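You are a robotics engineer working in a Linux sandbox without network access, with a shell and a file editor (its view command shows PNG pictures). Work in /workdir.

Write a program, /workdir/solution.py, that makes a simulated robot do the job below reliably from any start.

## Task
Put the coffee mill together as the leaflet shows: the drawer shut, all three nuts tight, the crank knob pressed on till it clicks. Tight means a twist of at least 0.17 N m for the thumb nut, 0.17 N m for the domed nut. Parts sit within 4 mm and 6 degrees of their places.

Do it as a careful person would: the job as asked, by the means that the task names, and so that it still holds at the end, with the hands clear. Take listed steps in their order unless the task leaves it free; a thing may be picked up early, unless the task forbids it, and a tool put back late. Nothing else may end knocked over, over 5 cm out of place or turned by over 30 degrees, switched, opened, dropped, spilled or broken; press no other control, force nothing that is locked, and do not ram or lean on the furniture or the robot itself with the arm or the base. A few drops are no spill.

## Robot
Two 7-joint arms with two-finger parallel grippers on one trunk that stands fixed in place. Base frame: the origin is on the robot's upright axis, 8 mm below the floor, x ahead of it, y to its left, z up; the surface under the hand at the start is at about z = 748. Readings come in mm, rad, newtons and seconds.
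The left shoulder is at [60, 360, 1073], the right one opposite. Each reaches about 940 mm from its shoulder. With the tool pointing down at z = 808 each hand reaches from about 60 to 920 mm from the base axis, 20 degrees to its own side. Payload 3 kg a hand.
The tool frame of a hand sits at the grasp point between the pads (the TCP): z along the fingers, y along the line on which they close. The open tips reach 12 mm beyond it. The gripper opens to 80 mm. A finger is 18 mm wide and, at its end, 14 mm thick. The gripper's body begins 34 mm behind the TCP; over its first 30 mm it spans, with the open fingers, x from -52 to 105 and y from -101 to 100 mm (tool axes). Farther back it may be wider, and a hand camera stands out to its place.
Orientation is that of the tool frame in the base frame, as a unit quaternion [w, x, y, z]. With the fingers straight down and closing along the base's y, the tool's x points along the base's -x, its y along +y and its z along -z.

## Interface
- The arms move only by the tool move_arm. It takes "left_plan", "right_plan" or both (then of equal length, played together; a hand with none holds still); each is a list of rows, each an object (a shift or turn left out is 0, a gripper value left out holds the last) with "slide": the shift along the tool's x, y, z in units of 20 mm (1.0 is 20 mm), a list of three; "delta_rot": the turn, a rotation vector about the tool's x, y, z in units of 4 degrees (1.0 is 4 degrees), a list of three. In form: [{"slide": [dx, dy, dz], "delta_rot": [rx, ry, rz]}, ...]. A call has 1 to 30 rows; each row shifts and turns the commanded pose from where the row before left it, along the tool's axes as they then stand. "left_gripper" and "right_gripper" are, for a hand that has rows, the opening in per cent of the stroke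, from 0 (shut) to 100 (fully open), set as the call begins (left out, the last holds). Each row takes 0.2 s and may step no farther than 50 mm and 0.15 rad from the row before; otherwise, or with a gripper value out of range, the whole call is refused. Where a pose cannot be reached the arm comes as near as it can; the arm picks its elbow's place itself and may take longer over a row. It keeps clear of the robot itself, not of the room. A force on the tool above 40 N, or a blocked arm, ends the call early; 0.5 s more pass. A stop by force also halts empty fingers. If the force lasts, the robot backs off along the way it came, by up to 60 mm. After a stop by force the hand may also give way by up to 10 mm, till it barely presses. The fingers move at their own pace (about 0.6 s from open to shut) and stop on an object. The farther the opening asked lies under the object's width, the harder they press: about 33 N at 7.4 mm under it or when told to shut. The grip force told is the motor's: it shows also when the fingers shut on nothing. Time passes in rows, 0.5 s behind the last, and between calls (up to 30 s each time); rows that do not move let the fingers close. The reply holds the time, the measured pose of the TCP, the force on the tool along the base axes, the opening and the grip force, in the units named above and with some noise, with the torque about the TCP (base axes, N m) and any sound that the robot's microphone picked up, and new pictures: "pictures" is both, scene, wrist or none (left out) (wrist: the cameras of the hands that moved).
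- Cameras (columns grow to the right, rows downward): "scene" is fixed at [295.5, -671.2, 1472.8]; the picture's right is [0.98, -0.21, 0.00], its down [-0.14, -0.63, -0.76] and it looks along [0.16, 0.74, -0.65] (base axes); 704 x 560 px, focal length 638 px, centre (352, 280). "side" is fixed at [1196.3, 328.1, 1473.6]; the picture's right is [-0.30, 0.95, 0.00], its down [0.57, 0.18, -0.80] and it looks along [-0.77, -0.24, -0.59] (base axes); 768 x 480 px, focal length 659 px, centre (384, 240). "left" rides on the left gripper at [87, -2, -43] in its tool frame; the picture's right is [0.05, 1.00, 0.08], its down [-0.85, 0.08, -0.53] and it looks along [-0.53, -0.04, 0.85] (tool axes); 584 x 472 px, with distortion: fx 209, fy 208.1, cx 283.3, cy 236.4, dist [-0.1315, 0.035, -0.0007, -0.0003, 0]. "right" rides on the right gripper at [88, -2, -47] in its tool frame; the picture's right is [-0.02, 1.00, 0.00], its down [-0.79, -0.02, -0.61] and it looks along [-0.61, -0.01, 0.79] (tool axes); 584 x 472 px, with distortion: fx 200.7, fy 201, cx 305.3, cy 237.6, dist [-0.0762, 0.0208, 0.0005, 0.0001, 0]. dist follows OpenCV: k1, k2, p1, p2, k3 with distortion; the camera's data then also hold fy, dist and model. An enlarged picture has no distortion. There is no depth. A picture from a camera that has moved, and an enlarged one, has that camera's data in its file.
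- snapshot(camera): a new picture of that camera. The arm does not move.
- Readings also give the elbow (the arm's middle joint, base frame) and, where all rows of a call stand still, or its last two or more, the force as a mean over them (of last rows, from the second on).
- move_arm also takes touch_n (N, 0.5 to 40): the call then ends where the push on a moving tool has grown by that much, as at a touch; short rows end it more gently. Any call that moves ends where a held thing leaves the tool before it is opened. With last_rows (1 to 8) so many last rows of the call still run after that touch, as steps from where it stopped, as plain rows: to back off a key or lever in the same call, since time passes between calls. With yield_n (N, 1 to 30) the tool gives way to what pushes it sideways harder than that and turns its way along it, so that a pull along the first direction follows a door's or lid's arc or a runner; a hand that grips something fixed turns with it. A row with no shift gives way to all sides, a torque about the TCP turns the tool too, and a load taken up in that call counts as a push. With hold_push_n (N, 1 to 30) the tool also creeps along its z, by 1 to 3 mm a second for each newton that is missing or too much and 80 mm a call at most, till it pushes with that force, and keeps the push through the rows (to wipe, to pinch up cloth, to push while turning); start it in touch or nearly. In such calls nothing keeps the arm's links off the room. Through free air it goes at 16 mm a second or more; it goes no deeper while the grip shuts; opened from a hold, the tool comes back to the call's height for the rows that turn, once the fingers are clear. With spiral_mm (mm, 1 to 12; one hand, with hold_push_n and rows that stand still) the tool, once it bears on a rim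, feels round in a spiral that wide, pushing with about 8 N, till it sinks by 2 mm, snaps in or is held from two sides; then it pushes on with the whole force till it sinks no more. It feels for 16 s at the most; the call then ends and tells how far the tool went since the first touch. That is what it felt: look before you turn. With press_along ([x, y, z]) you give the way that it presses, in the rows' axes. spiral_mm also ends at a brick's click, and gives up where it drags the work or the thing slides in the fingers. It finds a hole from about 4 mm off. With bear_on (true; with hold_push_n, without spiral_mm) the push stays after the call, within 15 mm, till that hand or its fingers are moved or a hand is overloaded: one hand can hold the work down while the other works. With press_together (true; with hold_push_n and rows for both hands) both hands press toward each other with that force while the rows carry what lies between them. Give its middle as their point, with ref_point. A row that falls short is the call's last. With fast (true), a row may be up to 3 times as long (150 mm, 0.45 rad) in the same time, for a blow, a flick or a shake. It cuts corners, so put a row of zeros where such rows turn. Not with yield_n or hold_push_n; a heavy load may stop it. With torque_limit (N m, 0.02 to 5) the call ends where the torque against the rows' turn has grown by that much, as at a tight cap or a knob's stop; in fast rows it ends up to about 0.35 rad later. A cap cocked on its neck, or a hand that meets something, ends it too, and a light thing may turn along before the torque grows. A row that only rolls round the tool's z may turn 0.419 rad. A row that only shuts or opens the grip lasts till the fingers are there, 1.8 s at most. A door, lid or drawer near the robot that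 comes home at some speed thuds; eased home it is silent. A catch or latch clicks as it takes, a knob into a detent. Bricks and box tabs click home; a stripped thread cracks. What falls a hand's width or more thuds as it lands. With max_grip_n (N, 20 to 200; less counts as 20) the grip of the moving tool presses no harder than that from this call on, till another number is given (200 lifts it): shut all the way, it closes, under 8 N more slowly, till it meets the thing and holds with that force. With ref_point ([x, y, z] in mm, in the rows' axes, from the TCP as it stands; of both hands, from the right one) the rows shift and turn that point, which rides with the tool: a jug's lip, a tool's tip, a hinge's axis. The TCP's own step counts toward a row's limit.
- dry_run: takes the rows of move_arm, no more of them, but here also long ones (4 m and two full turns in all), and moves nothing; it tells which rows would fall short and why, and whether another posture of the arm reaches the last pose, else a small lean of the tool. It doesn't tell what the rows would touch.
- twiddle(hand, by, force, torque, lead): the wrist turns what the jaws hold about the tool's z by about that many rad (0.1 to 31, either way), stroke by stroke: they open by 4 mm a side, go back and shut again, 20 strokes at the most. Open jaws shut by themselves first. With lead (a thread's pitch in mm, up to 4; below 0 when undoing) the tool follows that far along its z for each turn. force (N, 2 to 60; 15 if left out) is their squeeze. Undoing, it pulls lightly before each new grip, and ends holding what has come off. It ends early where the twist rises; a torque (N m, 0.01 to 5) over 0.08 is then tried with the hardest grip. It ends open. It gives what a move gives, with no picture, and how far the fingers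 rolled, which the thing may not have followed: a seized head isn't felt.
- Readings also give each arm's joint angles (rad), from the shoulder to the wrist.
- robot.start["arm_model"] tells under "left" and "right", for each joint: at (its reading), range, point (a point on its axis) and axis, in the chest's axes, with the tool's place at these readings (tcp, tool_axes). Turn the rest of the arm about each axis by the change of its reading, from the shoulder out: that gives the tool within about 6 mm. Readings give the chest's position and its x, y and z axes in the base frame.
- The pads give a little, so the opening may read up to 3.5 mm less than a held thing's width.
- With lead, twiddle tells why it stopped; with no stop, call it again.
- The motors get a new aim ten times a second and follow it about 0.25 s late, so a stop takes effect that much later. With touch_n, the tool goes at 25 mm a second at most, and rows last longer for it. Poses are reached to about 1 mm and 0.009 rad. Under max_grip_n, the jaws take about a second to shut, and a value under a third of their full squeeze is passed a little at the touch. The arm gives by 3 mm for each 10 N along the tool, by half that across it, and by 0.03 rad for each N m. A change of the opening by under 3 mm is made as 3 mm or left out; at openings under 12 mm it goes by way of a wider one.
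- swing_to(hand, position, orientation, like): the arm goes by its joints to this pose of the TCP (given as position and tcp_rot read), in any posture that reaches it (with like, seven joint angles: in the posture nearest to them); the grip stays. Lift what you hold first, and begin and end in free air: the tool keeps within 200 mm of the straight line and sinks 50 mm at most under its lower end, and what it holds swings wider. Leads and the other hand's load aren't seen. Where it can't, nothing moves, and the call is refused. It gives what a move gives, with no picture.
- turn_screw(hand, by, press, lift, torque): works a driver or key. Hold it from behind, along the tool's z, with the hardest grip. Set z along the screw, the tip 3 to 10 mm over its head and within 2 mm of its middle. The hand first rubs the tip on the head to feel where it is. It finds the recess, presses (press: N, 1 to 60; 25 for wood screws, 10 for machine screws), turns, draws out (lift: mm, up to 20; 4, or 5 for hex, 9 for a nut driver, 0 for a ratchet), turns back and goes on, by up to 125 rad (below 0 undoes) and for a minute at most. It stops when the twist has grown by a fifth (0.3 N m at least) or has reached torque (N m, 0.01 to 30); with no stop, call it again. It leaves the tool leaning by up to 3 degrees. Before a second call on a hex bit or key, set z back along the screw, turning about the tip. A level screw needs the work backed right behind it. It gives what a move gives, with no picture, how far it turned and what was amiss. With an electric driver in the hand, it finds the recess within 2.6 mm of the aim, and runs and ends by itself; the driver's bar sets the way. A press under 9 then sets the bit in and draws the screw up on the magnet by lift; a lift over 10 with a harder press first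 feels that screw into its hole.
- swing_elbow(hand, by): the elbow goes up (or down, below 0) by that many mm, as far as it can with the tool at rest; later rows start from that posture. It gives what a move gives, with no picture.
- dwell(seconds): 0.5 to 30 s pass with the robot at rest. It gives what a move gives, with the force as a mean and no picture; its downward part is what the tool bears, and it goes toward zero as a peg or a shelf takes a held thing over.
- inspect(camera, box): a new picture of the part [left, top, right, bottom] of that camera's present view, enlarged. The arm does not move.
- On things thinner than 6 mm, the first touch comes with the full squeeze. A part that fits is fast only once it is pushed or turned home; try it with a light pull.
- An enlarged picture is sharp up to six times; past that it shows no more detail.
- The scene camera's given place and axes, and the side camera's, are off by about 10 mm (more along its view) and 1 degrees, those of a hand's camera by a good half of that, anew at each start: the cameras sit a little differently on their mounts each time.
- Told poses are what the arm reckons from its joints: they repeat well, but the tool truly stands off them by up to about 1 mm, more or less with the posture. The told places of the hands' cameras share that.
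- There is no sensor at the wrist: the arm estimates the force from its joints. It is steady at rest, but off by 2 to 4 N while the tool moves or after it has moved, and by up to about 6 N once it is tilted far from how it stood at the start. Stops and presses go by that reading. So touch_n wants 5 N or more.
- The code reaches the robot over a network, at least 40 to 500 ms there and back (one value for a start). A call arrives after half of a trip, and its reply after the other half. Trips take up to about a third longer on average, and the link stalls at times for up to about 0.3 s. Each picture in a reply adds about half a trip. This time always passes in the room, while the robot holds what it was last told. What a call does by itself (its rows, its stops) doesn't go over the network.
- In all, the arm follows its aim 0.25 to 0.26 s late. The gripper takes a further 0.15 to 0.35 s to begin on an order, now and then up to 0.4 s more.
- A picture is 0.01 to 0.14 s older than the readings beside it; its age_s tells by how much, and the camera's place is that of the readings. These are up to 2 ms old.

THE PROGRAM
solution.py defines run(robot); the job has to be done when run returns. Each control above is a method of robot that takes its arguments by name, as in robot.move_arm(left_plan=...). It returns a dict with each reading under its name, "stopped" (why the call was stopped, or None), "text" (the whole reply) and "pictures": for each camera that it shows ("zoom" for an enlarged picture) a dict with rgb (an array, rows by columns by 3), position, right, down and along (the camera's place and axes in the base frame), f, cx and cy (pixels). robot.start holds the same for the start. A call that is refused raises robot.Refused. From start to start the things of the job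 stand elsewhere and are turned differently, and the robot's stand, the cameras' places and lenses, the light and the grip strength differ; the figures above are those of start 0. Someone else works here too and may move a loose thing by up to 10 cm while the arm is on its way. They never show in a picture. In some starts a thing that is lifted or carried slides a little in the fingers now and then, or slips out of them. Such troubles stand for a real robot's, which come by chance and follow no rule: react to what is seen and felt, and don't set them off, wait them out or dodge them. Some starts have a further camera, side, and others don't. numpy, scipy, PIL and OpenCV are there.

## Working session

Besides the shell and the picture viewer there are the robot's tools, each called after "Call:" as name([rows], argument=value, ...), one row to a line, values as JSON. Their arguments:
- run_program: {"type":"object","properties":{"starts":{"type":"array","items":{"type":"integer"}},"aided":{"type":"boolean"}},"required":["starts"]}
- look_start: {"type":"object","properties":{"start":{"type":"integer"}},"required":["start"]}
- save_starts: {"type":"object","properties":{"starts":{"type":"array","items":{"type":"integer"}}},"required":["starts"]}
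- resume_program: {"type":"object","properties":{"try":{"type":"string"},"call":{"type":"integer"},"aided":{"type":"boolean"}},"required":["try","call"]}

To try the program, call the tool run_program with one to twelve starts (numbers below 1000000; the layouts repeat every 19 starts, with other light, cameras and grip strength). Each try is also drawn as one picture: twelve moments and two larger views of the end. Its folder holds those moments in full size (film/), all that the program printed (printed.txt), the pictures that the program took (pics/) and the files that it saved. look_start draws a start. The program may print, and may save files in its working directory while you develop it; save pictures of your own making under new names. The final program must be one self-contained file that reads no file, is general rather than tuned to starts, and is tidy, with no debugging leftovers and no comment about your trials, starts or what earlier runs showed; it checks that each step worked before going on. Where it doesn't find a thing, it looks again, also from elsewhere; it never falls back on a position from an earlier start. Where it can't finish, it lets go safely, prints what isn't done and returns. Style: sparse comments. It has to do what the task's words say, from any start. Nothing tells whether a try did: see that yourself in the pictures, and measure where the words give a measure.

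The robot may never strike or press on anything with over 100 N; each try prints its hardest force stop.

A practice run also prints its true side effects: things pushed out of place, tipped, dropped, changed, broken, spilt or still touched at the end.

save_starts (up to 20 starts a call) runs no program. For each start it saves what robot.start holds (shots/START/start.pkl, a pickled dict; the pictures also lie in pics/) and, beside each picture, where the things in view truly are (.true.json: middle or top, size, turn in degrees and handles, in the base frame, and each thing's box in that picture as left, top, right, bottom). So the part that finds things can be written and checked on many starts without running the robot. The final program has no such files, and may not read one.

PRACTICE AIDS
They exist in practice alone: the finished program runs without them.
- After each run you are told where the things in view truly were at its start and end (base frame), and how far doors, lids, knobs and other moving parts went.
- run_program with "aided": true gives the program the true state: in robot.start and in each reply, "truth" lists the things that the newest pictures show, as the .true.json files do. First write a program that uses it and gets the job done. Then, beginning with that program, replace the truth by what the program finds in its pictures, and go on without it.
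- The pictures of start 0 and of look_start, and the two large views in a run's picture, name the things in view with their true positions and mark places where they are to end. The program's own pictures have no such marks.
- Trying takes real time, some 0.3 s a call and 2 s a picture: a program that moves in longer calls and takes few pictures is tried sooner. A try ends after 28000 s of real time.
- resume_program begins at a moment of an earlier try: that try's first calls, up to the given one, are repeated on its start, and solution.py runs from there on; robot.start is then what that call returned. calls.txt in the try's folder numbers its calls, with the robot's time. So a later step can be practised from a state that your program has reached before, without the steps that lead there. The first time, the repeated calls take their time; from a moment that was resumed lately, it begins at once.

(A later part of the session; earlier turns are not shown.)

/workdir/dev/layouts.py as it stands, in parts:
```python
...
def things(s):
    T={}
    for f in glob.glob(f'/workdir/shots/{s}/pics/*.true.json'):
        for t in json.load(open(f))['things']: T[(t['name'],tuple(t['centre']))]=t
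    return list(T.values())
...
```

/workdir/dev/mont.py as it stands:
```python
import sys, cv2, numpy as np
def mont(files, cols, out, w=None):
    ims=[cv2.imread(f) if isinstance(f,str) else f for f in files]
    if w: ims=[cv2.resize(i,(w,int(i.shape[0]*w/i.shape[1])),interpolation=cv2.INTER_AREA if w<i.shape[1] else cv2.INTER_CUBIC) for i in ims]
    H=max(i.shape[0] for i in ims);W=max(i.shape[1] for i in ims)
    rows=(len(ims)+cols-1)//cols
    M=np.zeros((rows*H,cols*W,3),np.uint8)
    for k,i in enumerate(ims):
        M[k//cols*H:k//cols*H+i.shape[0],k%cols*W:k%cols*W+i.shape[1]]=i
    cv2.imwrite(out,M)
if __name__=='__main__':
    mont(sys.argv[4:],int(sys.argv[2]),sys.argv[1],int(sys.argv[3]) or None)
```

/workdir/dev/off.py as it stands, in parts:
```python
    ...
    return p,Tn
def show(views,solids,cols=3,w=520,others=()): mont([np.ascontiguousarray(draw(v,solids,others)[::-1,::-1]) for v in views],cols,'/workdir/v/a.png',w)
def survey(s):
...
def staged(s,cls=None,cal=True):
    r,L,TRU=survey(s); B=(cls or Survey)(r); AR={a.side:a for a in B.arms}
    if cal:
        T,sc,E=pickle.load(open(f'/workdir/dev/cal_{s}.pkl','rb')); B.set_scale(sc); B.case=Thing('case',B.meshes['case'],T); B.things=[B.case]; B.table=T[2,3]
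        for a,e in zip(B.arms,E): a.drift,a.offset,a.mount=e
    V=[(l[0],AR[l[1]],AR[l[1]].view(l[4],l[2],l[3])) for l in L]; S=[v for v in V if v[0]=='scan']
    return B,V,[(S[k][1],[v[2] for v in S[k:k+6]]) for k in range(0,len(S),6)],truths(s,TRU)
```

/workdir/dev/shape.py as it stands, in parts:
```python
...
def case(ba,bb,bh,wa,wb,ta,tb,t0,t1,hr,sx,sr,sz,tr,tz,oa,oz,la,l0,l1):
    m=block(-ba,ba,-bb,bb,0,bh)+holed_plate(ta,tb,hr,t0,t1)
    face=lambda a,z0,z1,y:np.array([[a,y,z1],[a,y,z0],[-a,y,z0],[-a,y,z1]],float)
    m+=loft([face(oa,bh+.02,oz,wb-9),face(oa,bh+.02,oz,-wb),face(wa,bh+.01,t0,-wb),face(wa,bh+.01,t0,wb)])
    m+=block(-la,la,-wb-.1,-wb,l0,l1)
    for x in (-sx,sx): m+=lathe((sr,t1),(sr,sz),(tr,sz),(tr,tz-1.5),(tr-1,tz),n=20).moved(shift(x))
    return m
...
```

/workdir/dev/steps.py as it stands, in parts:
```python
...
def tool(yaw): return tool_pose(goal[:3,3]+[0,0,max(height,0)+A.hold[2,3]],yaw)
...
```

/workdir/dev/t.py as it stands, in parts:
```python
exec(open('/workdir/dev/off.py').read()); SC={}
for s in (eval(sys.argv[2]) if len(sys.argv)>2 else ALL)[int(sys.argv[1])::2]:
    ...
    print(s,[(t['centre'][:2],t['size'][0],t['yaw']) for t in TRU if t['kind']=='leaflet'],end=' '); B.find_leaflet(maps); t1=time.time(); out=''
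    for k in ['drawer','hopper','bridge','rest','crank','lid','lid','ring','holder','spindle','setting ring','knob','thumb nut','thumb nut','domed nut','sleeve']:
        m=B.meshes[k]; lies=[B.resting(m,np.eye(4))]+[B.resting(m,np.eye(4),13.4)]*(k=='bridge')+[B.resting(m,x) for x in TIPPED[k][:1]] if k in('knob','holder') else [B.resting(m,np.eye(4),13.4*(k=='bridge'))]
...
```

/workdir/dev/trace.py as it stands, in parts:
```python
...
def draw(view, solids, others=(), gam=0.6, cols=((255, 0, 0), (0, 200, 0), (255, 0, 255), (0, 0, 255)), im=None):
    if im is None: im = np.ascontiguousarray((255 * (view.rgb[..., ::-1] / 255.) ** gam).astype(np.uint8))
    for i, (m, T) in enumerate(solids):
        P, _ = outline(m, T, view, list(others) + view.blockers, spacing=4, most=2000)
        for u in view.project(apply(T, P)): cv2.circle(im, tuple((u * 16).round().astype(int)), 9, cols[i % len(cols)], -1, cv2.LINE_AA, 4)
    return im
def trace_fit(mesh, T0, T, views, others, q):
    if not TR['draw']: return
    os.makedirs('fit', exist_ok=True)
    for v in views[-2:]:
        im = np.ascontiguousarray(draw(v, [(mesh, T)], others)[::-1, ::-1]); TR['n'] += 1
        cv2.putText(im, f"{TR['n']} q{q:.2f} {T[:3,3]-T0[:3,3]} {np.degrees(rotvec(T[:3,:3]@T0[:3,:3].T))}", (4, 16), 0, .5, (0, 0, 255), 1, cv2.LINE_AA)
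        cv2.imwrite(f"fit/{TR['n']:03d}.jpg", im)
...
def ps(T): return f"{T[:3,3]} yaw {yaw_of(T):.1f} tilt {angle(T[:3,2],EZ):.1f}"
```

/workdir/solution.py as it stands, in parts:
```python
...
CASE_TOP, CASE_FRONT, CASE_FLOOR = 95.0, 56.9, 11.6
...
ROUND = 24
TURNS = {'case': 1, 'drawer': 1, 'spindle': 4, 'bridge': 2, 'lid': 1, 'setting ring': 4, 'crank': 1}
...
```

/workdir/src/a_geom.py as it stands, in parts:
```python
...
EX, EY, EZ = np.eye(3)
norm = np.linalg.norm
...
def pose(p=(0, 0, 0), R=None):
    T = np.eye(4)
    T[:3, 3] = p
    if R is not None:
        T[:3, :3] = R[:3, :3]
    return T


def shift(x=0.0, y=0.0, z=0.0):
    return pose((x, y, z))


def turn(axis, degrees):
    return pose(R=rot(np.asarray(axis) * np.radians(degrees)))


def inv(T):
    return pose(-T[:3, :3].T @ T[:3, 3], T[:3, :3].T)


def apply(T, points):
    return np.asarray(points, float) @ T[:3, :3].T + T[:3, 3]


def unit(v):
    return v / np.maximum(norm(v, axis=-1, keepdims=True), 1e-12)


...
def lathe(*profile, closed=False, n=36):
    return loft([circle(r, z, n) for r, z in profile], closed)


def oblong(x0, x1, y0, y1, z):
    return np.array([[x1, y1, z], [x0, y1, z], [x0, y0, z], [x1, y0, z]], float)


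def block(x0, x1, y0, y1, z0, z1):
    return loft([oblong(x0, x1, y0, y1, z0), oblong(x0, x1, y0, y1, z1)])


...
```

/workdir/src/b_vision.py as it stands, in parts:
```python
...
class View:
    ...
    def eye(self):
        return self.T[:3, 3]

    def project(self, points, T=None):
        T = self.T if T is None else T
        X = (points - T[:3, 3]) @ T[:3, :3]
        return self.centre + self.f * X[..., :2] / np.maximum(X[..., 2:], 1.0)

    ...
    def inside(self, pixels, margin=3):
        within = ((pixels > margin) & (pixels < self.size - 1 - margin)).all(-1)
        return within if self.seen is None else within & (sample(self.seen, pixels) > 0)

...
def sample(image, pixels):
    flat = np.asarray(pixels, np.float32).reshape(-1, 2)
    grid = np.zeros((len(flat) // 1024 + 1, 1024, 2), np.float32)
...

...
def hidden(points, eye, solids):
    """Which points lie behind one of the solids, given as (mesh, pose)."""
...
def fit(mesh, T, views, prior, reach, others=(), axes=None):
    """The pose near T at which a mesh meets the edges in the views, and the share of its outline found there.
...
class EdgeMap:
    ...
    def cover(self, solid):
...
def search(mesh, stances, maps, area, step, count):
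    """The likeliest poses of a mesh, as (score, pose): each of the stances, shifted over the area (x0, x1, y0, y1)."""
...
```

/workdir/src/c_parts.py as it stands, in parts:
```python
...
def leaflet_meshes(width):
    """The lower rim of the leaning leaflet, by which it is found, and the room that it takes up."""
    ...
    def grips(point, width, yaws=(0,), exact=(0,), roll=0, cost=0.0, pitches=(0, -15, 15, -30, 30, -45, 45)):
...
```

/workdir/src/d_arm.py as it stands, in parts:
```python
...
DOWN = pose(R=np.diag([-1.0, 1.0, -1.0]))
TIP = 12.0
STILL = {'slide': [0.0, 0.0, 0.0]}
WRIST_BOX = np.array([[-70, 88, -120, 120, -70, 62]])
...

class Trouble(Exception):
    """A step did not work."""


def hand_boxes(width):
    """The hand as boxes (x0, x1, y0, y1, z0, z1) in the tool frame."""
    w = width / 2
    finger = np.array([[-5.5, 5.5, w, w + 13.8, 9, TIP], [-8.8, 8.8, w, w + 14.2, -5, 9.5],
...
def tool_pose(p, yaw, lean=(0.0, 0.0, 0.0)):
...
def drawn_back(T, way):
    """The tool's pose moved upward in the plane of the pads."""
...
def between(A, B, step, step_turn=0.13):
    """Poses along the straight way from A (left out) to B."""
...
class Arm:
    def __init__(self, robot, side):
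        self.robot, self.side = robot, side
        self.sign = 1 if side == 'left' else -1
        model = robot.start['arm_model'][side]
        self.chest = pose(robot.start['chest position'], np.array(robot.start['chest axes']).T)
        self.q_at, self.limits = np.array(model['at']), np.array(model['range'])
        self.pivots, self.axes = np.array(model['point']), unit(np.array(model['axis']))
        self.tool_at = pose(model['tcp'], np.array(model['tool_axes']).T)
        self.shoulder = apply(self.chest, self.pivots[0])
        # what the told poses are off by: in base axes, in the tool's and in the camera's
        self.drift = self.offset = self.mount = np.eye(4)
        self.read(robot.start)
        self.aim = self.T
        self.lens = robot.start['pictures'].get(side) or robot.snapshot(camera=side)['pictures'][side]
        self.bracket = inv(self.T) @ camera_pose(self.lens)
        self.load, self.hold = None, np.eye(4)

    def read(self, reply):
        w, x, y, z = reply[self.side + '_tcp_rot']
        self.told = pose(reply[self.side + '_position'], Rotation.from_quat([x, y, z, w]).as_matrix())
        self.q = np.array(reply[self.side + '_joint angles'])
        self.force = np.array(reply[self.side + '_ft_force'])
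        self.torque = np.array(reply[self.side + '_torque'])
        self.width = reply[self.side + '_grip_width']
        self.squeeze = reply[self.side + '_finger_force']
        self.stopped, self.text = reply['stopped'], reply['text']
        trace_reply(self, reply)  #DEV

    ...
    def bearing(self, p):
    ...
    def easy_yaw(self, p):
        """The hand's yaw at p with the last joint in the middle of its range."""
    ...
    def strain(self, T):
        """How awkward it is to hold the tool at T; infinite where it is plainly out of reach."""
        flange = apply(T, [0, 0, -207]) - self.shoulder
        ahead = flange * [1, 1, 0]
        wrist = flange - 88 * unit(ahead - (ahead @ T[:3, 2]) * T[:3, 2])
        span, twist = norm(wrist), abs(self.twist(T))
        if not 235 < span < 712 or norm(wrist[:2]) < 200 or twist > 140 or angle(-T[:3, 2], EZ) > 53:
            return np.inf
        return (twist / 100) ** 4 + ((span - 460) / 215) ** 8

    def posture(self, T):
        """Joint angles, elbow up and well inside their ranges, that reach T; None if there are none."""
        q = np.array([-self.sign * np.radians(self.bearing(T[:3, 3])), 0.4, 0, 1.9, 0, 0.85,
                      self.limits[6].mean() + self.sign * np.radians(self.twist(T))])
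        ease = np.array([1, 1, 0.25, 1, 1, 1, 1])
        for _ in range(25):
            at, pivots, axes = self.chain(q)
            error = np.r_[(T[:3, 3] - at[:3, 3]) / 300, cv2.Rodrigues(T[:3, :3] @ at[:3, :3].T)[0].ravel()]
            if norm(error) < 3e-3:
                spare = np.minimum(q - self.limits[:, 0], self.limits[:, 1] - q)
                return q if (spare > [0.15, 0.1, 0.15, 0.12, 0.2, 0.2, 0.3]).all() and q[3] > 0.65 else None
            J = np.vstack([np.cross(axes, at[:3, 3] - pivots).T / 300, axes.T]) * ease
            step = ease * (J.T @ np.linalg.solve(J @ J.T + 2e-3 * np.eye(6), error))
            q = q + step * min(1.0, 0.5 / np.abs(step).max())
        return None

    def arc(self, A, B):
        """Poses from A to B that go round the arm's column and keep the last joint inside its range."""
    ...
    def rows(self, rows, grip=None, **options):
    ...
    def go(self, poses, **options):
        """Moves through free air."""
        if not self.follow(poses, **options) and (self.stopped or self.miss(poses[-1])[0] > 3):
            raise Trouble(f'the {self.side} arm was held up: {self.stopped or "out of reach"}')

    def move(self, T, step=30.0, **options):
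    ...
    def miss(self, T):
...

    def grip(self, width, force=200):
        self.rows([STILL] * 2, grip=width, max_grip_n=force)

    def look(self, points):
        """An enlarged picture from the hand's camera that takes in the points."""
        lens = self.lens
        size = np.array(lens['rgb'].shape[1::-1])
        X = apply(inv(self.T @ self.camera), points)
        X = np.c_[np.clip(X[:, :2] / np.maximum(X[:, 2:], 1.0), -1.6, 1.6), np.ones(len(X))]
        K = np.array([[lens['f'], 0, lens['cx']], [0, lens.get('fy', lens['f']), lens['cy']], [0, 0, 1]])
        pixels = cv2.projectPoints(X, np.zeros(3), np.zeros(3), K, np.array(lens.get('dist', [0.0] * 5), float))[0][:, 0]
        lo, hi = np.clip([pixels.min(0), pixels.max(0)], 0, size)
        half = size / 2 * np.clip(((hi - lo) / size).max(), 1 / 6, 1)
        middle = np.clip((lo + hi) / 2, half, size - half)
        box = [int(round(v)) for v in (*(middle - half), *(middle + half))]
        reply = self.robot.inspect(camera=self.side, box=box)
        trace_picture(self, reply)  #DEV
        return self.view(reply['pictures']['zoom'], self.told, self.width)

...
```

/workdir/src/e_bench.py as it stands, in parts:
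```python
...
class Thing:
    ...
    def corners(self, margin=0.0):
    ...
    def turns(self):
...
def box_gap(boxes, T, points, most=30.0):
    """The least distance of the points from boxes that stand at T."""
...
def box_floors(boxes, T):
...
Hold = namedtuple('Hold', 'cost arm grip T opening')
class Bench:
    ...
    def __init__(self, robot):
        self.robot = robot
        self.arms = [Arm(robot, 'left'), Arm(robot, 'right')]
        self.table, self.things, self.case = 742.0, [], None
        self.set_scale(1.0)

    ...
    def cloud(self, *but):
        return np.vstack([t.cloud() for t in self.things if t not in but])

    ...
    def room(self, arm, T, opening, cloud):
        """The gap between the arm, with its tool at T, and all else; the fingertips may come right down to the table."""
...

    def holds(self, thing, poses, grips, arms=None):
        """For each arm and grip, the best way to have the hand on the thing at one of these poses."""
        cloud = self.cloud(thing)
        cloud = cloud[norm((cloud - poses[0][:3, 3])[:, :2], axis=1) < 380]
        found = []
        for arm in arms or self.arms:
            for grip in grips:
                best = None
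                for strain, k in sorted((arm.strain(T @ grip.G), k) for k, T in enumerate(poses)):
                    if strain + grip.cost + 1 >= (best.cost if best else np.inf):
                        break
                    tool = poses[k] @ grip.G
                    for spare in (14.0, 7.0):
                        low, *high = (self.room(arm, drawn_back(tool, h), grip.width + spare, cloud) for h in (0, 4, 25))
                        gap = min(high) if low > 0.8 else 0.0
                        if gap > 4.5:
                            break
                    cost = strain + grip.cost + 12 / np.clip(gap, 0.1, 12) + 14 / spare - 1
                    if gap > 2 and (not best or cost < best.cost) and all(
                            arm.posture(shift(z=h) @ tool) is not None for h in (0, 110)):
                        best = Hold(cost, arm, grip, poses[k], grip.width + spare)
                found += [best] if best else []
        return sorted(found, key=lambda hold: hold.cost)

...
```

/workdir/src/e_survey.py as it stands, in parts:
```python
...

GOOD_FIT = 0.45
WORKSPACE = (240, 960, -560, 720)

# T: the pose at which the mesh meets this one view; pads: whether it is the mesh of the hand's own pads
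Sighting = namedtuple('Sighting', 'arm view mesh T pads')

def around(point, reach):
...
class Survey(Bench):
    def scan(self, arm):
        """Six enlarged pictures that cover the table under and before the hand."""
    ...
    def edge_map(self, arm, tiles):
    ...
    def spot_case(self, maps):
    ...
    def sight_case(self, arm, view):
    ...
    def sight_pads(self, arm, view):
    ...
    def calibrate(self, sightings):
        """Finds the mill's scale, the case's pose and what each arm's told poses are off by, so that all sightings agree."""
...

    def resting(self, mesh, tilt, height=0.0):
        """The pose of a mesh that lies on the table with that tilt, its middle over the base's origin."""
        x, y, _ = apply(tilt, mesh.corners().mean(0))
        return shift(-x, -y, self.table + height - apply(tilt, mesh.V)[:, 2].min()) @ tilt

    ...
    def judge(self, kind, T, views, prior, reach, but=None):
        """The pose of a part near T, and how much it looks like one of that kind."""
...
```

```bash
cd /workdir && cat > dev/t2.py <<'E'
exec(open('/workdir/dev/off.py').read())
ims=[]
for s,k in [(8,'crank'),(7,'crank'),(9,'crank'),(5,'domed nut'),(5,'sleeve'),(11,'domed nut'),(13,'domed nut'),(13,'sleeve'),(13,'thumb nut')]:
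    B,V,scans,TRU=staged(s); vs=[B.edge_map(*x).view for x in scans]
    for t in [t for t in TRU if t['kind']==k]:
        m=B.meshes[k]; T=shift(*t['centre'][:2])@turn(EZ,t['yaw'])@B.resting(m,np.eye(4)); c=np.array(t['centre'])
        us=[v for v in vs if v.inside(v.project(c))]; T2,q=B.judge(k,T,us,[3,3,.3,0,0,6],4); print(s,k,c,len(us),round(q,2),round(fit(m,T,us,[3,3,.3,0,0,6],4,[B.case.solid])[1],2),(T2-T)[:3,3])
        for v in us[:3]:
            u=v.project(c).astype(int); h=90 if k=='crank' else 45; im=np.pad(draw(v,[(m,T2)],[B.case.solid]),((h,h),(h,h),(0,0))); im=cv2.resize(im[u[1]:u[1]+2*h,u[0]:u[0]+2*h],(180,180)); cv2.putText(im,f'{s} {k}',(2,12),0,.45,(0,0,255)); ims.append(im)
mont(ims,9,'/workdir/v/a.png')
E
python3 dev/t2.py
```

```text
8 crank [ 562. -394.  745.] 1 0.5 0.5 [-0.08  1.78 -0.  ]
7 crank [ 354. -339.  748.] 1 0.49 0.49 [ 0.05  0.67 -0.  ]
9 crank [ 358. -362.  763.] 2 0.47 0.49 [-0.5   0.27  0.31]
5 domed nut [ 666. -374.  745.] 1 0.42 0.48 [ 0.22 -0.11 -0.  ]
5 sleeve [400. -28. 742.] 3 0.64 0.64 [-0.34 -0.08 -0.04]
11 domed nut [ 526. -206.  747.] 2 0.41 0.53 [-0.94 -0.02  0.06]
13 domed nut [427.  92. 752.] 2 0.35 0.54 [-0.36  0.05  0.06]
13 sleeve [513. 214. 749.] 2 0.58 0.58 [-0.63 -0.29 -0.04]
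13 thumb nut [637. 232. 749.] 3 0.59 0.59 [ 0.09 -0.34  0.03]
13 thumb nut [ 453. -149.  749.] 1 0.55 0.55 [-0.81  0.29 -0.  ]
```

View /workdir/v/a.png

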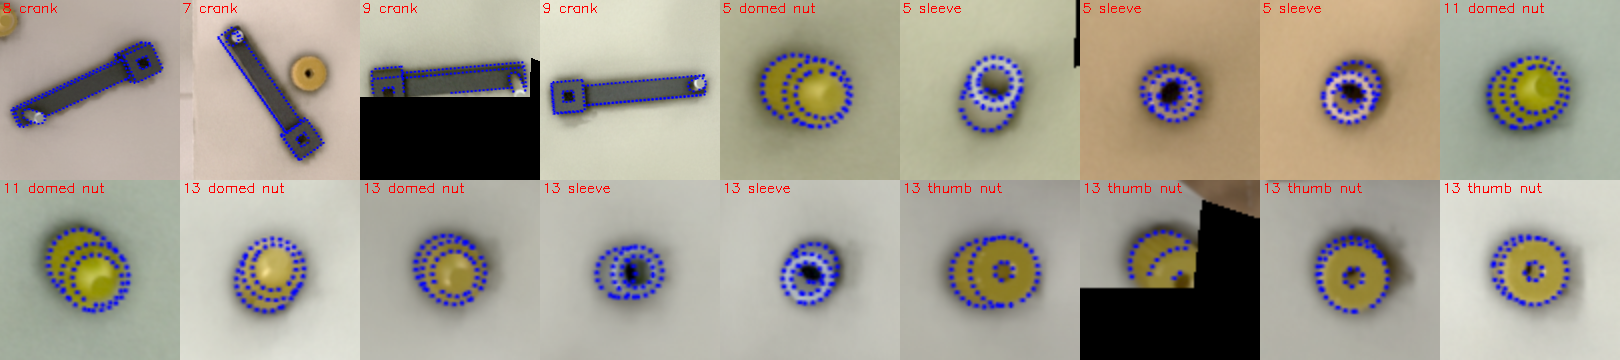

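```bash
cd /workdir
python3 - <<'E'
s=open('/workdir/src/d_arm.py').read()
s=s.replace('''class Trouble(Exception):
    """A step did not work."""
''','''class Trouble(Exception):
    """A step did not work; the things named with it may no longer be where they were."""

    def __init__(self, message, *things):
        super().__init__(message)
        self.things = things
''')
s=s.replace("TIP = 12.0\n","TIP, SPAN = 12.0, 712.0\n").replace("235 < span < 712","235 < span < SPAN")
s=s.replace("        self.load, self.hold = None, np.eye(4)\n","        self.load = self.grip = self.hold = self.bias = None\n")
s=s.replace("    def grip(self, width, force=200):\n        self.rows([STILL] * 2, grip=width, max_grip_n=force)\n","    def fingers(self, width):\n        self.rows([STILL] * 2, grip=width, max_grip_n=200)\n")
s=s.replace("        self.force = np.array(reply[self.side + '_ft_force'])\n","        self.elbow = np.array(reply[self.side + '_elbow'])\n        self.force = np.array(reply[self.side + '_ft_force'])\n")
s=s.replace('''    def posture(self, T):''','''    def drawn_in(self, T, spare=5.0):
        """T moved level toward the shoulder as far as the arm needs to reach it."""
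        wrist = self.wrist(T)[:3, 3] - self.shoulder
        excess = norm(wrist[:2]) - np.sqrt(max((SPAN - spare) ** 2 - wrist[2] ** 2, 0))
        return pose(-max(excess, 0) * unit(wrist * [1, 1, 0])) @ T

    def posture(self, T):''')
s=s.replace('''    def look(self, points):''','''    def raise_elbow(self):
        aside = (self.elbow - self.shoulder) @ self.wrist(self.T)[:3, 1]
        if abs(aside) > 110:
            try:
                self.read(self.robot.swing_elbow(hand=self.side, by=250))
            except self.robot.Refused:
                return
            print('  elbow', self.side, round(aside), round((self.elbow - self.shoulder) @ self.wrist(self.T)[:3, 1]), self.q, self.miss(self.aim))  #DEV
            self.aim = self.T

    def look(self, points):''')
s=s.replace("""            raise Trouble(f'the {self.side} arm was held up: {self.stopped or "out of reach"}')""","""            raise Trouble(f'the {self.side} arm stopped: {self.stopped or "out of reach"}')""")
open('/workdir/src/d_arm.py','w').write(s)

s=open('/workdir/src/e_bench.py').read()
s=s.replace("""        self.table, self.things, self.case = 742.0, [], None
""","""        self.middle = np.mean([arm.T[1, 3] for arm in self.arms]) + 20
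        self.table, self.things, self.case = 742.0, [], None
""")
a=s.index("    def holds(")
s=s[:a]+'''    def other(self, arm):
        return self.arms[arm is self.arms[0]]

    def berth(self, arm, p):
        """Where a hand waits while the other works at p; None if there is no such place near the table."""
        bearings = np.radians(np.arange(0, 61, 10)) * arm.sign
        places = arm.shoulder + np.c_[320 * np.cos(bearings), 320 * np.sin(bearings), 0 * bearings + 70]
        places = places[(np.abs(places[:, 1] - self.middle) < 660) | (bearings == 0)]
        gaps = np.minimum(norm((places - p)[:, :2], axis=1), 420)
        return tool_pose(places[gaps.argmax()], 0) if gaps.max() > 320 else None

    def reaches(self, arm, T):
        return self.berth(self.other(arm), T[:3, 3]) is not None and arm.posture(T) is not None

    def holds(self, thing, T, grips=None, arms=None, cloud=None):
        """For each arm and grip, the best way to have the hand on the thing when it stands at T."""
        cloud = self.cloud(thing) if cloud is None else cloud
        cloud = cloud[norm((cloud - T[:3, 3])[:, :2], axis=1) < 420]
        poses = [T @ S for S in thing.turns()]
        for grip in self.grips[thing.kind] if grips is None else grips:
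            tools = [P @ grip.G for P in poses]
            for arm in arms or self.arms:
                best = None
                for strain, k in sorted((arm.strain(tool) + 6 * abs(tool[2, 1]), k) for k, tool in enumerate(tools)):
                    if strain + grip.cost + 1 >= (best.cost if best else np.inf):
                        break
                    gap, spare = self.finger_room(arm, tools[k], grip.width, cloud)
                    cost = strain + grip.cost + 12 / np.clip(gap, 0.1, 12) + 14 / spare - 1
                    if gap > 2 and (not best or cost < best.cost) and all(self.reaches(arm, shift(z=h) @ tools[k])
                                                                          for h in (0, 110)):
                        best = Hold(cost, arm, grip, poses[k], grip.width + spare)
                if best:
                    yield best

    def finger_room(self, arm, tool, width, cloud):
        """The gap round the hand on its way to a grip, and how much wider than the grip the fingers may be."""
        for spare in (14.0, 7.0):
            low = self.room(arm, tool, width + spare, cloud)
            gap = min(self.room(arm, drawn_back(tool, h), width + spare, cloud) for h in (4, 25)) if low > 0.8 else 0.0
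            if gap > 4.5:
                break
        return gap, spare

    def travel(self, arm, T, opening=None):
        other = self.other(arm)
        berth = self.berth(other, T[:3, 3])
        if berth is None:
            raise Trouble('the hands would come too near each other')
        aside = other.sign * (other.T[1, 3] - berth[1, 3]) > -10 and norm((other.T[:3, 3] - other.shoulder)[:2]) < 345
        if not aside or other.T[2, 3] < berth[2, 3] - 10:
            self.fly(other, berth)
        self.fly(arm, T, opening)

    def fly(self, arm, T, opening=None):
        """Up, across above everything in the way, and down to T."""
        cloud = self.cloud(arm.load)
        width = max(arm.width, opening or 0)
        load = arm.load and np.c_[arm.load.mesh.V.min(0), arm.load.mesh.V.max(0)].reshape(1, 6)

        def gap(P):
            hand = min(self.room(arm, P, width, cloud), P[2, 3] - TIP - self.table)
            if not arm.load:
                return hand
            return min(hand, box_gap(load, P @ arm.hold, cloud), box_floors(load, P @ arm.hold)[0] - self.table + 8)

        start = arm.aim = arm.T
        for height in np.arange(min(start[2, 3], T[2, 3], self.table + 460), self.table + 480, 20):
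            a, b = (arm.drawn_in(shift(z=height - P[2, 3]) @ P) if height > P[2, 3] else P for P in (start, T))
            across = arm.arc(a, b)
            if all(gap(P) > 20 for P in [a, b, *across]):
                break
        rise = [*between(start, a, 25), a] if a is not start else []
        sink = [b, *between(b, T, 18)] if b is not T else []
        arm.go(rise + across + sink, grip=opening)
        if T[2, 3] > self.table + 200:
            arm.raise_elbow()

    def park(self):
        for arm in sorted(self.arms, key=lambda arm: arm.T[2, 3]):
            berth = self.berth(arm, self.other(arm).shoulder)
            if arm.miss(berth)[0] > 10:
                self.fly(arm, berth)

    def refit(self, thing, views, prior, reach, T=None, axes=None):
        T = thing.T if T is None else T
        return fit(thing.mesh, T, views, prior, reach, self.solids(apply(T, thing.mesh.corners().mean(0)), thing), axes)
'''
open('/workdir/src/e_bench.py','w').write(s)

s=open('/workdir/src/e_survey.py').read()
s=s.replace("GOOD_FIT = 0.45\n","GOOD_FIT, SURE_FIT = 0.45, 0.54\n")
s=s.replace("WORKSPACE = (240, 960, -560, 720)\n","""WORKSPACE = (240, 960, -560, 720)
LARGEST_FIRST = ['drawer', 'hopper', 'bridge', 'rest', 'crank', 'lid', 'lid', 'ring', 'holder', 'spindle', 'setting ring',
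                 'knob', 'thumb nut', 'thumb nut', 'sleeve', 'domed nut']
""")
a=s.index("    def resting(")
s=s[:a]+'''    def measure_up(self):
        """Looks at the case and at the pads with both hands and calibrates by them; gives a scan from over the case."""
        sightings, scans = [], []
        for arm in sorted(self.arms, key=lambda arm: -norm(arm.shoulder - self.case.middle)):
            way = (self.case.middle - arm.shoulder)[:2]
            places = [[*(arm.shoulder[:2] + unit(way) * r), 0] for r in np.arange(np.clip(norm(way), 400, 680), 330, -20)]
            x, y, _ = next((p for p in places if self.berth(self.other(arm), p) is not None), places[-1])
            for yaw, height in ((-75, 285), (0, 285), (75, 285), (0, 410)):
                self.travel(arm, tool_pose((x, y, self.table + height), arm.bearing((x, y)) + yaw), 80)
                view = arm.look(apply(self.case.T, lathe((110, 0), (105, 95), (70, 170)).V))
                sightings.append(self.sight_case(arm, view))
            scans.append(self.scan(arm))
        self.calibrate(sightings)
        for arm in self.arms:
            for opening, y0, y1 in ((80, 36, 54), (80, -54, -36), (24, -25, 25)):
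                if abs(arm.width - opening) > 2:
                    arm.fingers(opening)
                sightings.append(self.sight_pads(arm, arm.look(apply(arm.T, block(-11, 11, y0, y1, -13, 20).V))))
        self.calibrate(sightings)
        return scans

    def vantage(self, points, places, but=None):
        """Takes a free hand to one of the places, turned so that its camera sees the points; tells which."""
        cloud, solids, options = self.cloud(), self.solids(points.mean(0), but), []
        for arm in (arm for arm in self.arms if not arm.load):
            for k, p in enumerate(places):
                for twist in range(-120, 121, 40):
                    T = arm.drawn_in(tool_pose(p, arm.easy_yaw(p) + twist), 50)
                    x, y, z = apply(inv(T @ arm.camera), points).T
                    seen = (np.abs(x) < z) & (y > -0.9 * z) & (y < 0.38 * z) & ~hidden(points, (T @ arm.camera)[:3, 3], solids)
                    cost = arm.strain(T) - 10 * seen.mean() + 0.5 * k + norm(T[:3, 3] - p) / 100 + arm.miss(T)[0] / 800
                    options.append((cost, arm, T))
        for cost, arm, T in sorted(options, key=lambda option: option[0]):
            if cost < np.inf and self.room(arm, T, 80, cloud) > 22 and self.reaches(arm, T):
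                self.travel(arm, T, 80)
                return arm
        raise Trouble('found no place to look from')

    def find_front(self):
        """Turns the case's model so that its front is the side with the bright plate."""
        if self.case.T[0, 1] < 0:
            self.case.T = self.case.T @ turn(EZ, 180)
        x, z = np.mgrid[-38:39:2, 65:72:2].reshape(2, -1)
        strip = apply(self.case.T, np.c_[x, 0 * x - CASE_FRONT, z] * self.scale)
        arm = self.vantage(strip, apply(self.case.T, [[0, -130, 250], [0, -170, 320]]), self.case)
        view = arm.look(self.case.corners())
        light = sample(view.rgb, view.project(strip))[:, :2].mean(1) + 5
        ratio = np.percentile(light[np.abs(x) < 21], 65) / np.percentile(light[np.abs(x) > 27], 65)
        print('front', round(ratio, 2), apply(inv(self.case.T), view.eye)); trace_fit(self.case.mesh, self.case.T, self.case.T, [view], [], ratio)  #DEV
        if ratio < 1.3:
            self.case.T = self.case.T @ turn(EZ, 180)

    def resting(self, thing, tilt, height=0.0):
        """The pose of a thing that lies on the table with that tilt, its middle over the base's origin."""
        x, y, _ = apply(tilt, thing.mesh.corners().mean(0))
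        return shift(-x, -y, self.table + height - apply(tilt, thing.mesh.V)[:, 2].min()) @ tilt

    def lies(self, thing):
        """The usual ways for a thing to lie, and the others."""
        upright = [self.resting(thing, np.eye(4), z) for z in (0, REST_TOP)]
        tipped = [self.resting(thing, tilt) for tilt in TIPPED.get(thing.kind, [])]
        if thing.kind in ('knob', 'holder'):
            return upright[:1] + tipped[:1], tipped[1:]
        return upright if thing.kind == 'bridge' else upright[:1], tipped

    def candidates(self, thing, maps, area, lies):
        """Where the thing may be, as (pose, quality), if it lies in one of the given ways."""
        mesh, stances, found = thing.mesh, [], []
        step = np.clip(np.ptp(mesh.V, axis=0)[:2].min() / 12, 2, 4).round()
        for T in lies:
            n = TURNS.get(thing.kind, ROUND) if abs(T[2, 2]) > 0.999 else 1
            radius = norm(apply(T, mesh.V)[:, :2], axis=1).max()
            yaws = [0] if n == ROUND else np.arange(0, 360 / n, np.degrees(1.6 * step / radius))
            stances += [turn(EZ, yaw) @ T for yaw in yaws]
        for _, T in search(mesh, stances, maps, area, step, 8) if stances else []:
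            views = [m.view for m in maps if m.view.inside(m.view.project(apply(T, mesh.corners().mean(0))))]
            found += [self.judge(thing, T, views, [3, 3, 0.3, 0, 0, 6], 4)] if views else []
        return sorted(found, key=lambda f: -f[1])

    def judge(self, thing, T, views, prior, reach):
        """The pose of a thing near T, and how much what lies there looks like it."""
        T, quality = self.refit(thing, views, prior, reach, T)
        points = apply(T, thing.mesh.cloud()[::3])
        others, colours = self.solids(points.mean(0), thing), [np.zeros((1, 3))]
        for view in views:
            pixels = view.project(points[~hidden(points, view.eye, others + view.blockers)])
            colours.append(sample(view.rgb, pixels[view.inside(pixels)]))
        r, g, b = np.log(np.median(np.vstack(colours), axis=0) + 8.0)
        colour = np.array([r - g, g - b, (r + g + b) / 3])
        return T, quality - min(0.4 * norm(colour - np.clip(colour, *STUFF.get(thing.kind, WOOD))), 0.2)

    def recognise(self, thing, views):
        """Corrects a loose thing's pose by close views; tells whether it is there."""
        T, quality = self.judge(thing, thing.T, views, [3, 3, 0.05, 0, 0, 5], 5)
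        if quality < 0.62:
            propped = max((self.judge(thing, shift(z=z) @ thing.T, views, [3, 3, 4, 5, 5, 5], 4) for z in (0, 4)),
                          key=lambda f: f[1])
            T, quality = propped if propped[1] > quality + 0.08 else (T, quality)
        print('  see', thing.kind, ps(T), round(quality, 2))  #DEV
        if quality > 0.5:
            thing.T = T
        return quality > 0.5

    def look_at(self, thing):
        x, y, z = thing.middle
        arm = self.vantage(thing.corners(), [(x, y, z + h) for h in (130, 220, 310)], thing)
        return arm.look(thing.corners(10))

    def single_out(self, thing, found):
        """Takes the best of the candidates if it is plainly the thing; else looks at them more closely."""
        def apart(A, B):
            return min(norm(apply(A @ S - B, thing.mesh.corners()), axis=1).max() for S in thing.turns()) > 16

        found = [f for k, f in enumerate(found) if f[1] > 0.36 and all(apart(f[0], T) for T, _ in found[:k])]
        print(' find', thing.kind, [(f[0][:2, 3].round().tolist(), round(float(f[1]), 2)) for f in found[:3]])  #DEV
        before = thing.T
        for T, quality in found[:3]:
            thing.T = T
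            sure = quality > SURE_FIT and all(quality > q + 0.05 for other, q in found if other is not T)
            if sure or thing.kind not in self.grips or self.recognise(thing, [self.look_at(thing)]):
                return True
        thing.T = before
        return False

    def find_leaflet(self, maps):
        stances = [shift(z=self.table) @ turn(EZ, yaw) for yaw in np.arange(-125, -55, 2.5)]
        views, found = [m.view for m in maps], []
        for width in range(380, 470, 11):
            bars, solid = leaflet_meshes(width)
            rim = bars[0] + bars[1] + bars[2]
            for _, T in search(rim, stances, maps, (620, 940, -360, 600), 5, 2):
                T = fit(rim, T, views, [5, 5, 1, 0, 0, 2], 6, [self.case.solid])[0]
                quality = np.mean([fit(bar, T, views, [3, 1, 0, 0, 0, 0], 3, [self.case.solid], T)[1] for bar in bars])
                found.append((quality, Thing('leaflet', solid, T)))
        quality, leaflet = max(found, key=lambda f: f[0], default=(0, None))
        print('leaflet', round(quality, 2), leaflet and leaflet.middle)  #DEV
        self.things += [leaflet] if quality > 0.3 else []

    def find_parts(self, maps):
        self.find_leaflet(self.covered(maps, self.things))
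        missing = []
        for kind in LARGEST_FIRST:
            thing = Thing(kind, self.meshes[kind], np.eye(4))
            found = self.candidates(thing, self.covered(maps, self.things[-1:]), WORKSPACE, self.lies(thing)[0])
            (self.things if self.single_out(thing, found) else missing).append(thing)
        for thing in missing:
            if thing.kind in self.grips:
                self.find_anywhere(thing)
                self.things.append(thing)

    def covered(self, maps, things):
        for edges in maps:
            for thing in things:
                edges.cover(thing.solid)
        return maps

    def sweep(self, x, height):
        """Scans from three places across the table."""
        scans = []
        for y in self.middle + np.array([-320, 0, 320]) * np.copysign(1, self.middle):
            arm = min(self.arms, key=lambda arm: abs(arm.shoulder[1] - y))
            self.travel(arm, tool_pose((x, y, self.table + height), 0), None if arm.load else 80)
            scans.append(self.scan(arm))
        return scans

    def find_anywhere(self, thing):
        for x, height in ((420, 390), (620, 390)):
            if self.find_in(thing, self.sweep(x, height), WORKSPACE):
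                return
        raise Trouble(f'the {thing.kind} is nowhere to be seen')

    def find_in(self, thing, scans, area):
        maps = self.covered([self.edge_map(*scan) for scan in scans], [t for t in self.things if t is not thing])
        usual, unusual = self.lies(thing)
        found = self.candidates(thing, maps, area, usual)
        if not found or found[0][1] < 0.6:
            found = sorted(found + self.candidates(thing, maps, area, unusual), key=lambda f: -f[1])
        return self.single_out(thing, found)

    def find_again(self, thing):
        x, y, _ = thing.middle
        arm = self.vantage(oblong(*around((x, y), 90), self.table + 20), [(x, y, self.table + 340)], thing)
        if not self.find_in(thing, [self.scan(arm)], around((x, y), 160)):
            self.find_anywhere(thing)

    def survey(self):
        for arm in self.arms:
            arm.move(shift(z=max(self.table + 360 - arm.T[2, 3], 1)) @ arm.T, rest=0)
        self.things, scans = [], []
        for x in (395, 560):
            scans += self.sweep(x, 408)
            T = self.spot_case([self.edge_map(*scan) for scan in scans[-3:]])
            if T is not None:
                break
        else:
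            raise Trouble('the case is nowhere to be seen')
        self.case = Thing('case', self.meshes['case'], T)
        self.things = [self.case]
        scans += self.measure_up()
        self.find_parts([self.edge_map(*scan) for scan in scans])
        self.find_front()
'''
open('/workdir/src/e_survey.py','w').write(s)
s=open('/workdir/src/e_bench.py').read()
s=s.replace("return np.vstack([t.cloud() for t in self.things if t not in but])","return np.vstack([np.zeros((0, 3))] + [t.cloud() for t in self.things if t not in but])")
open('/workdir/src/e_bench.py','w').write(s)
E
```

```text
(no output)
```

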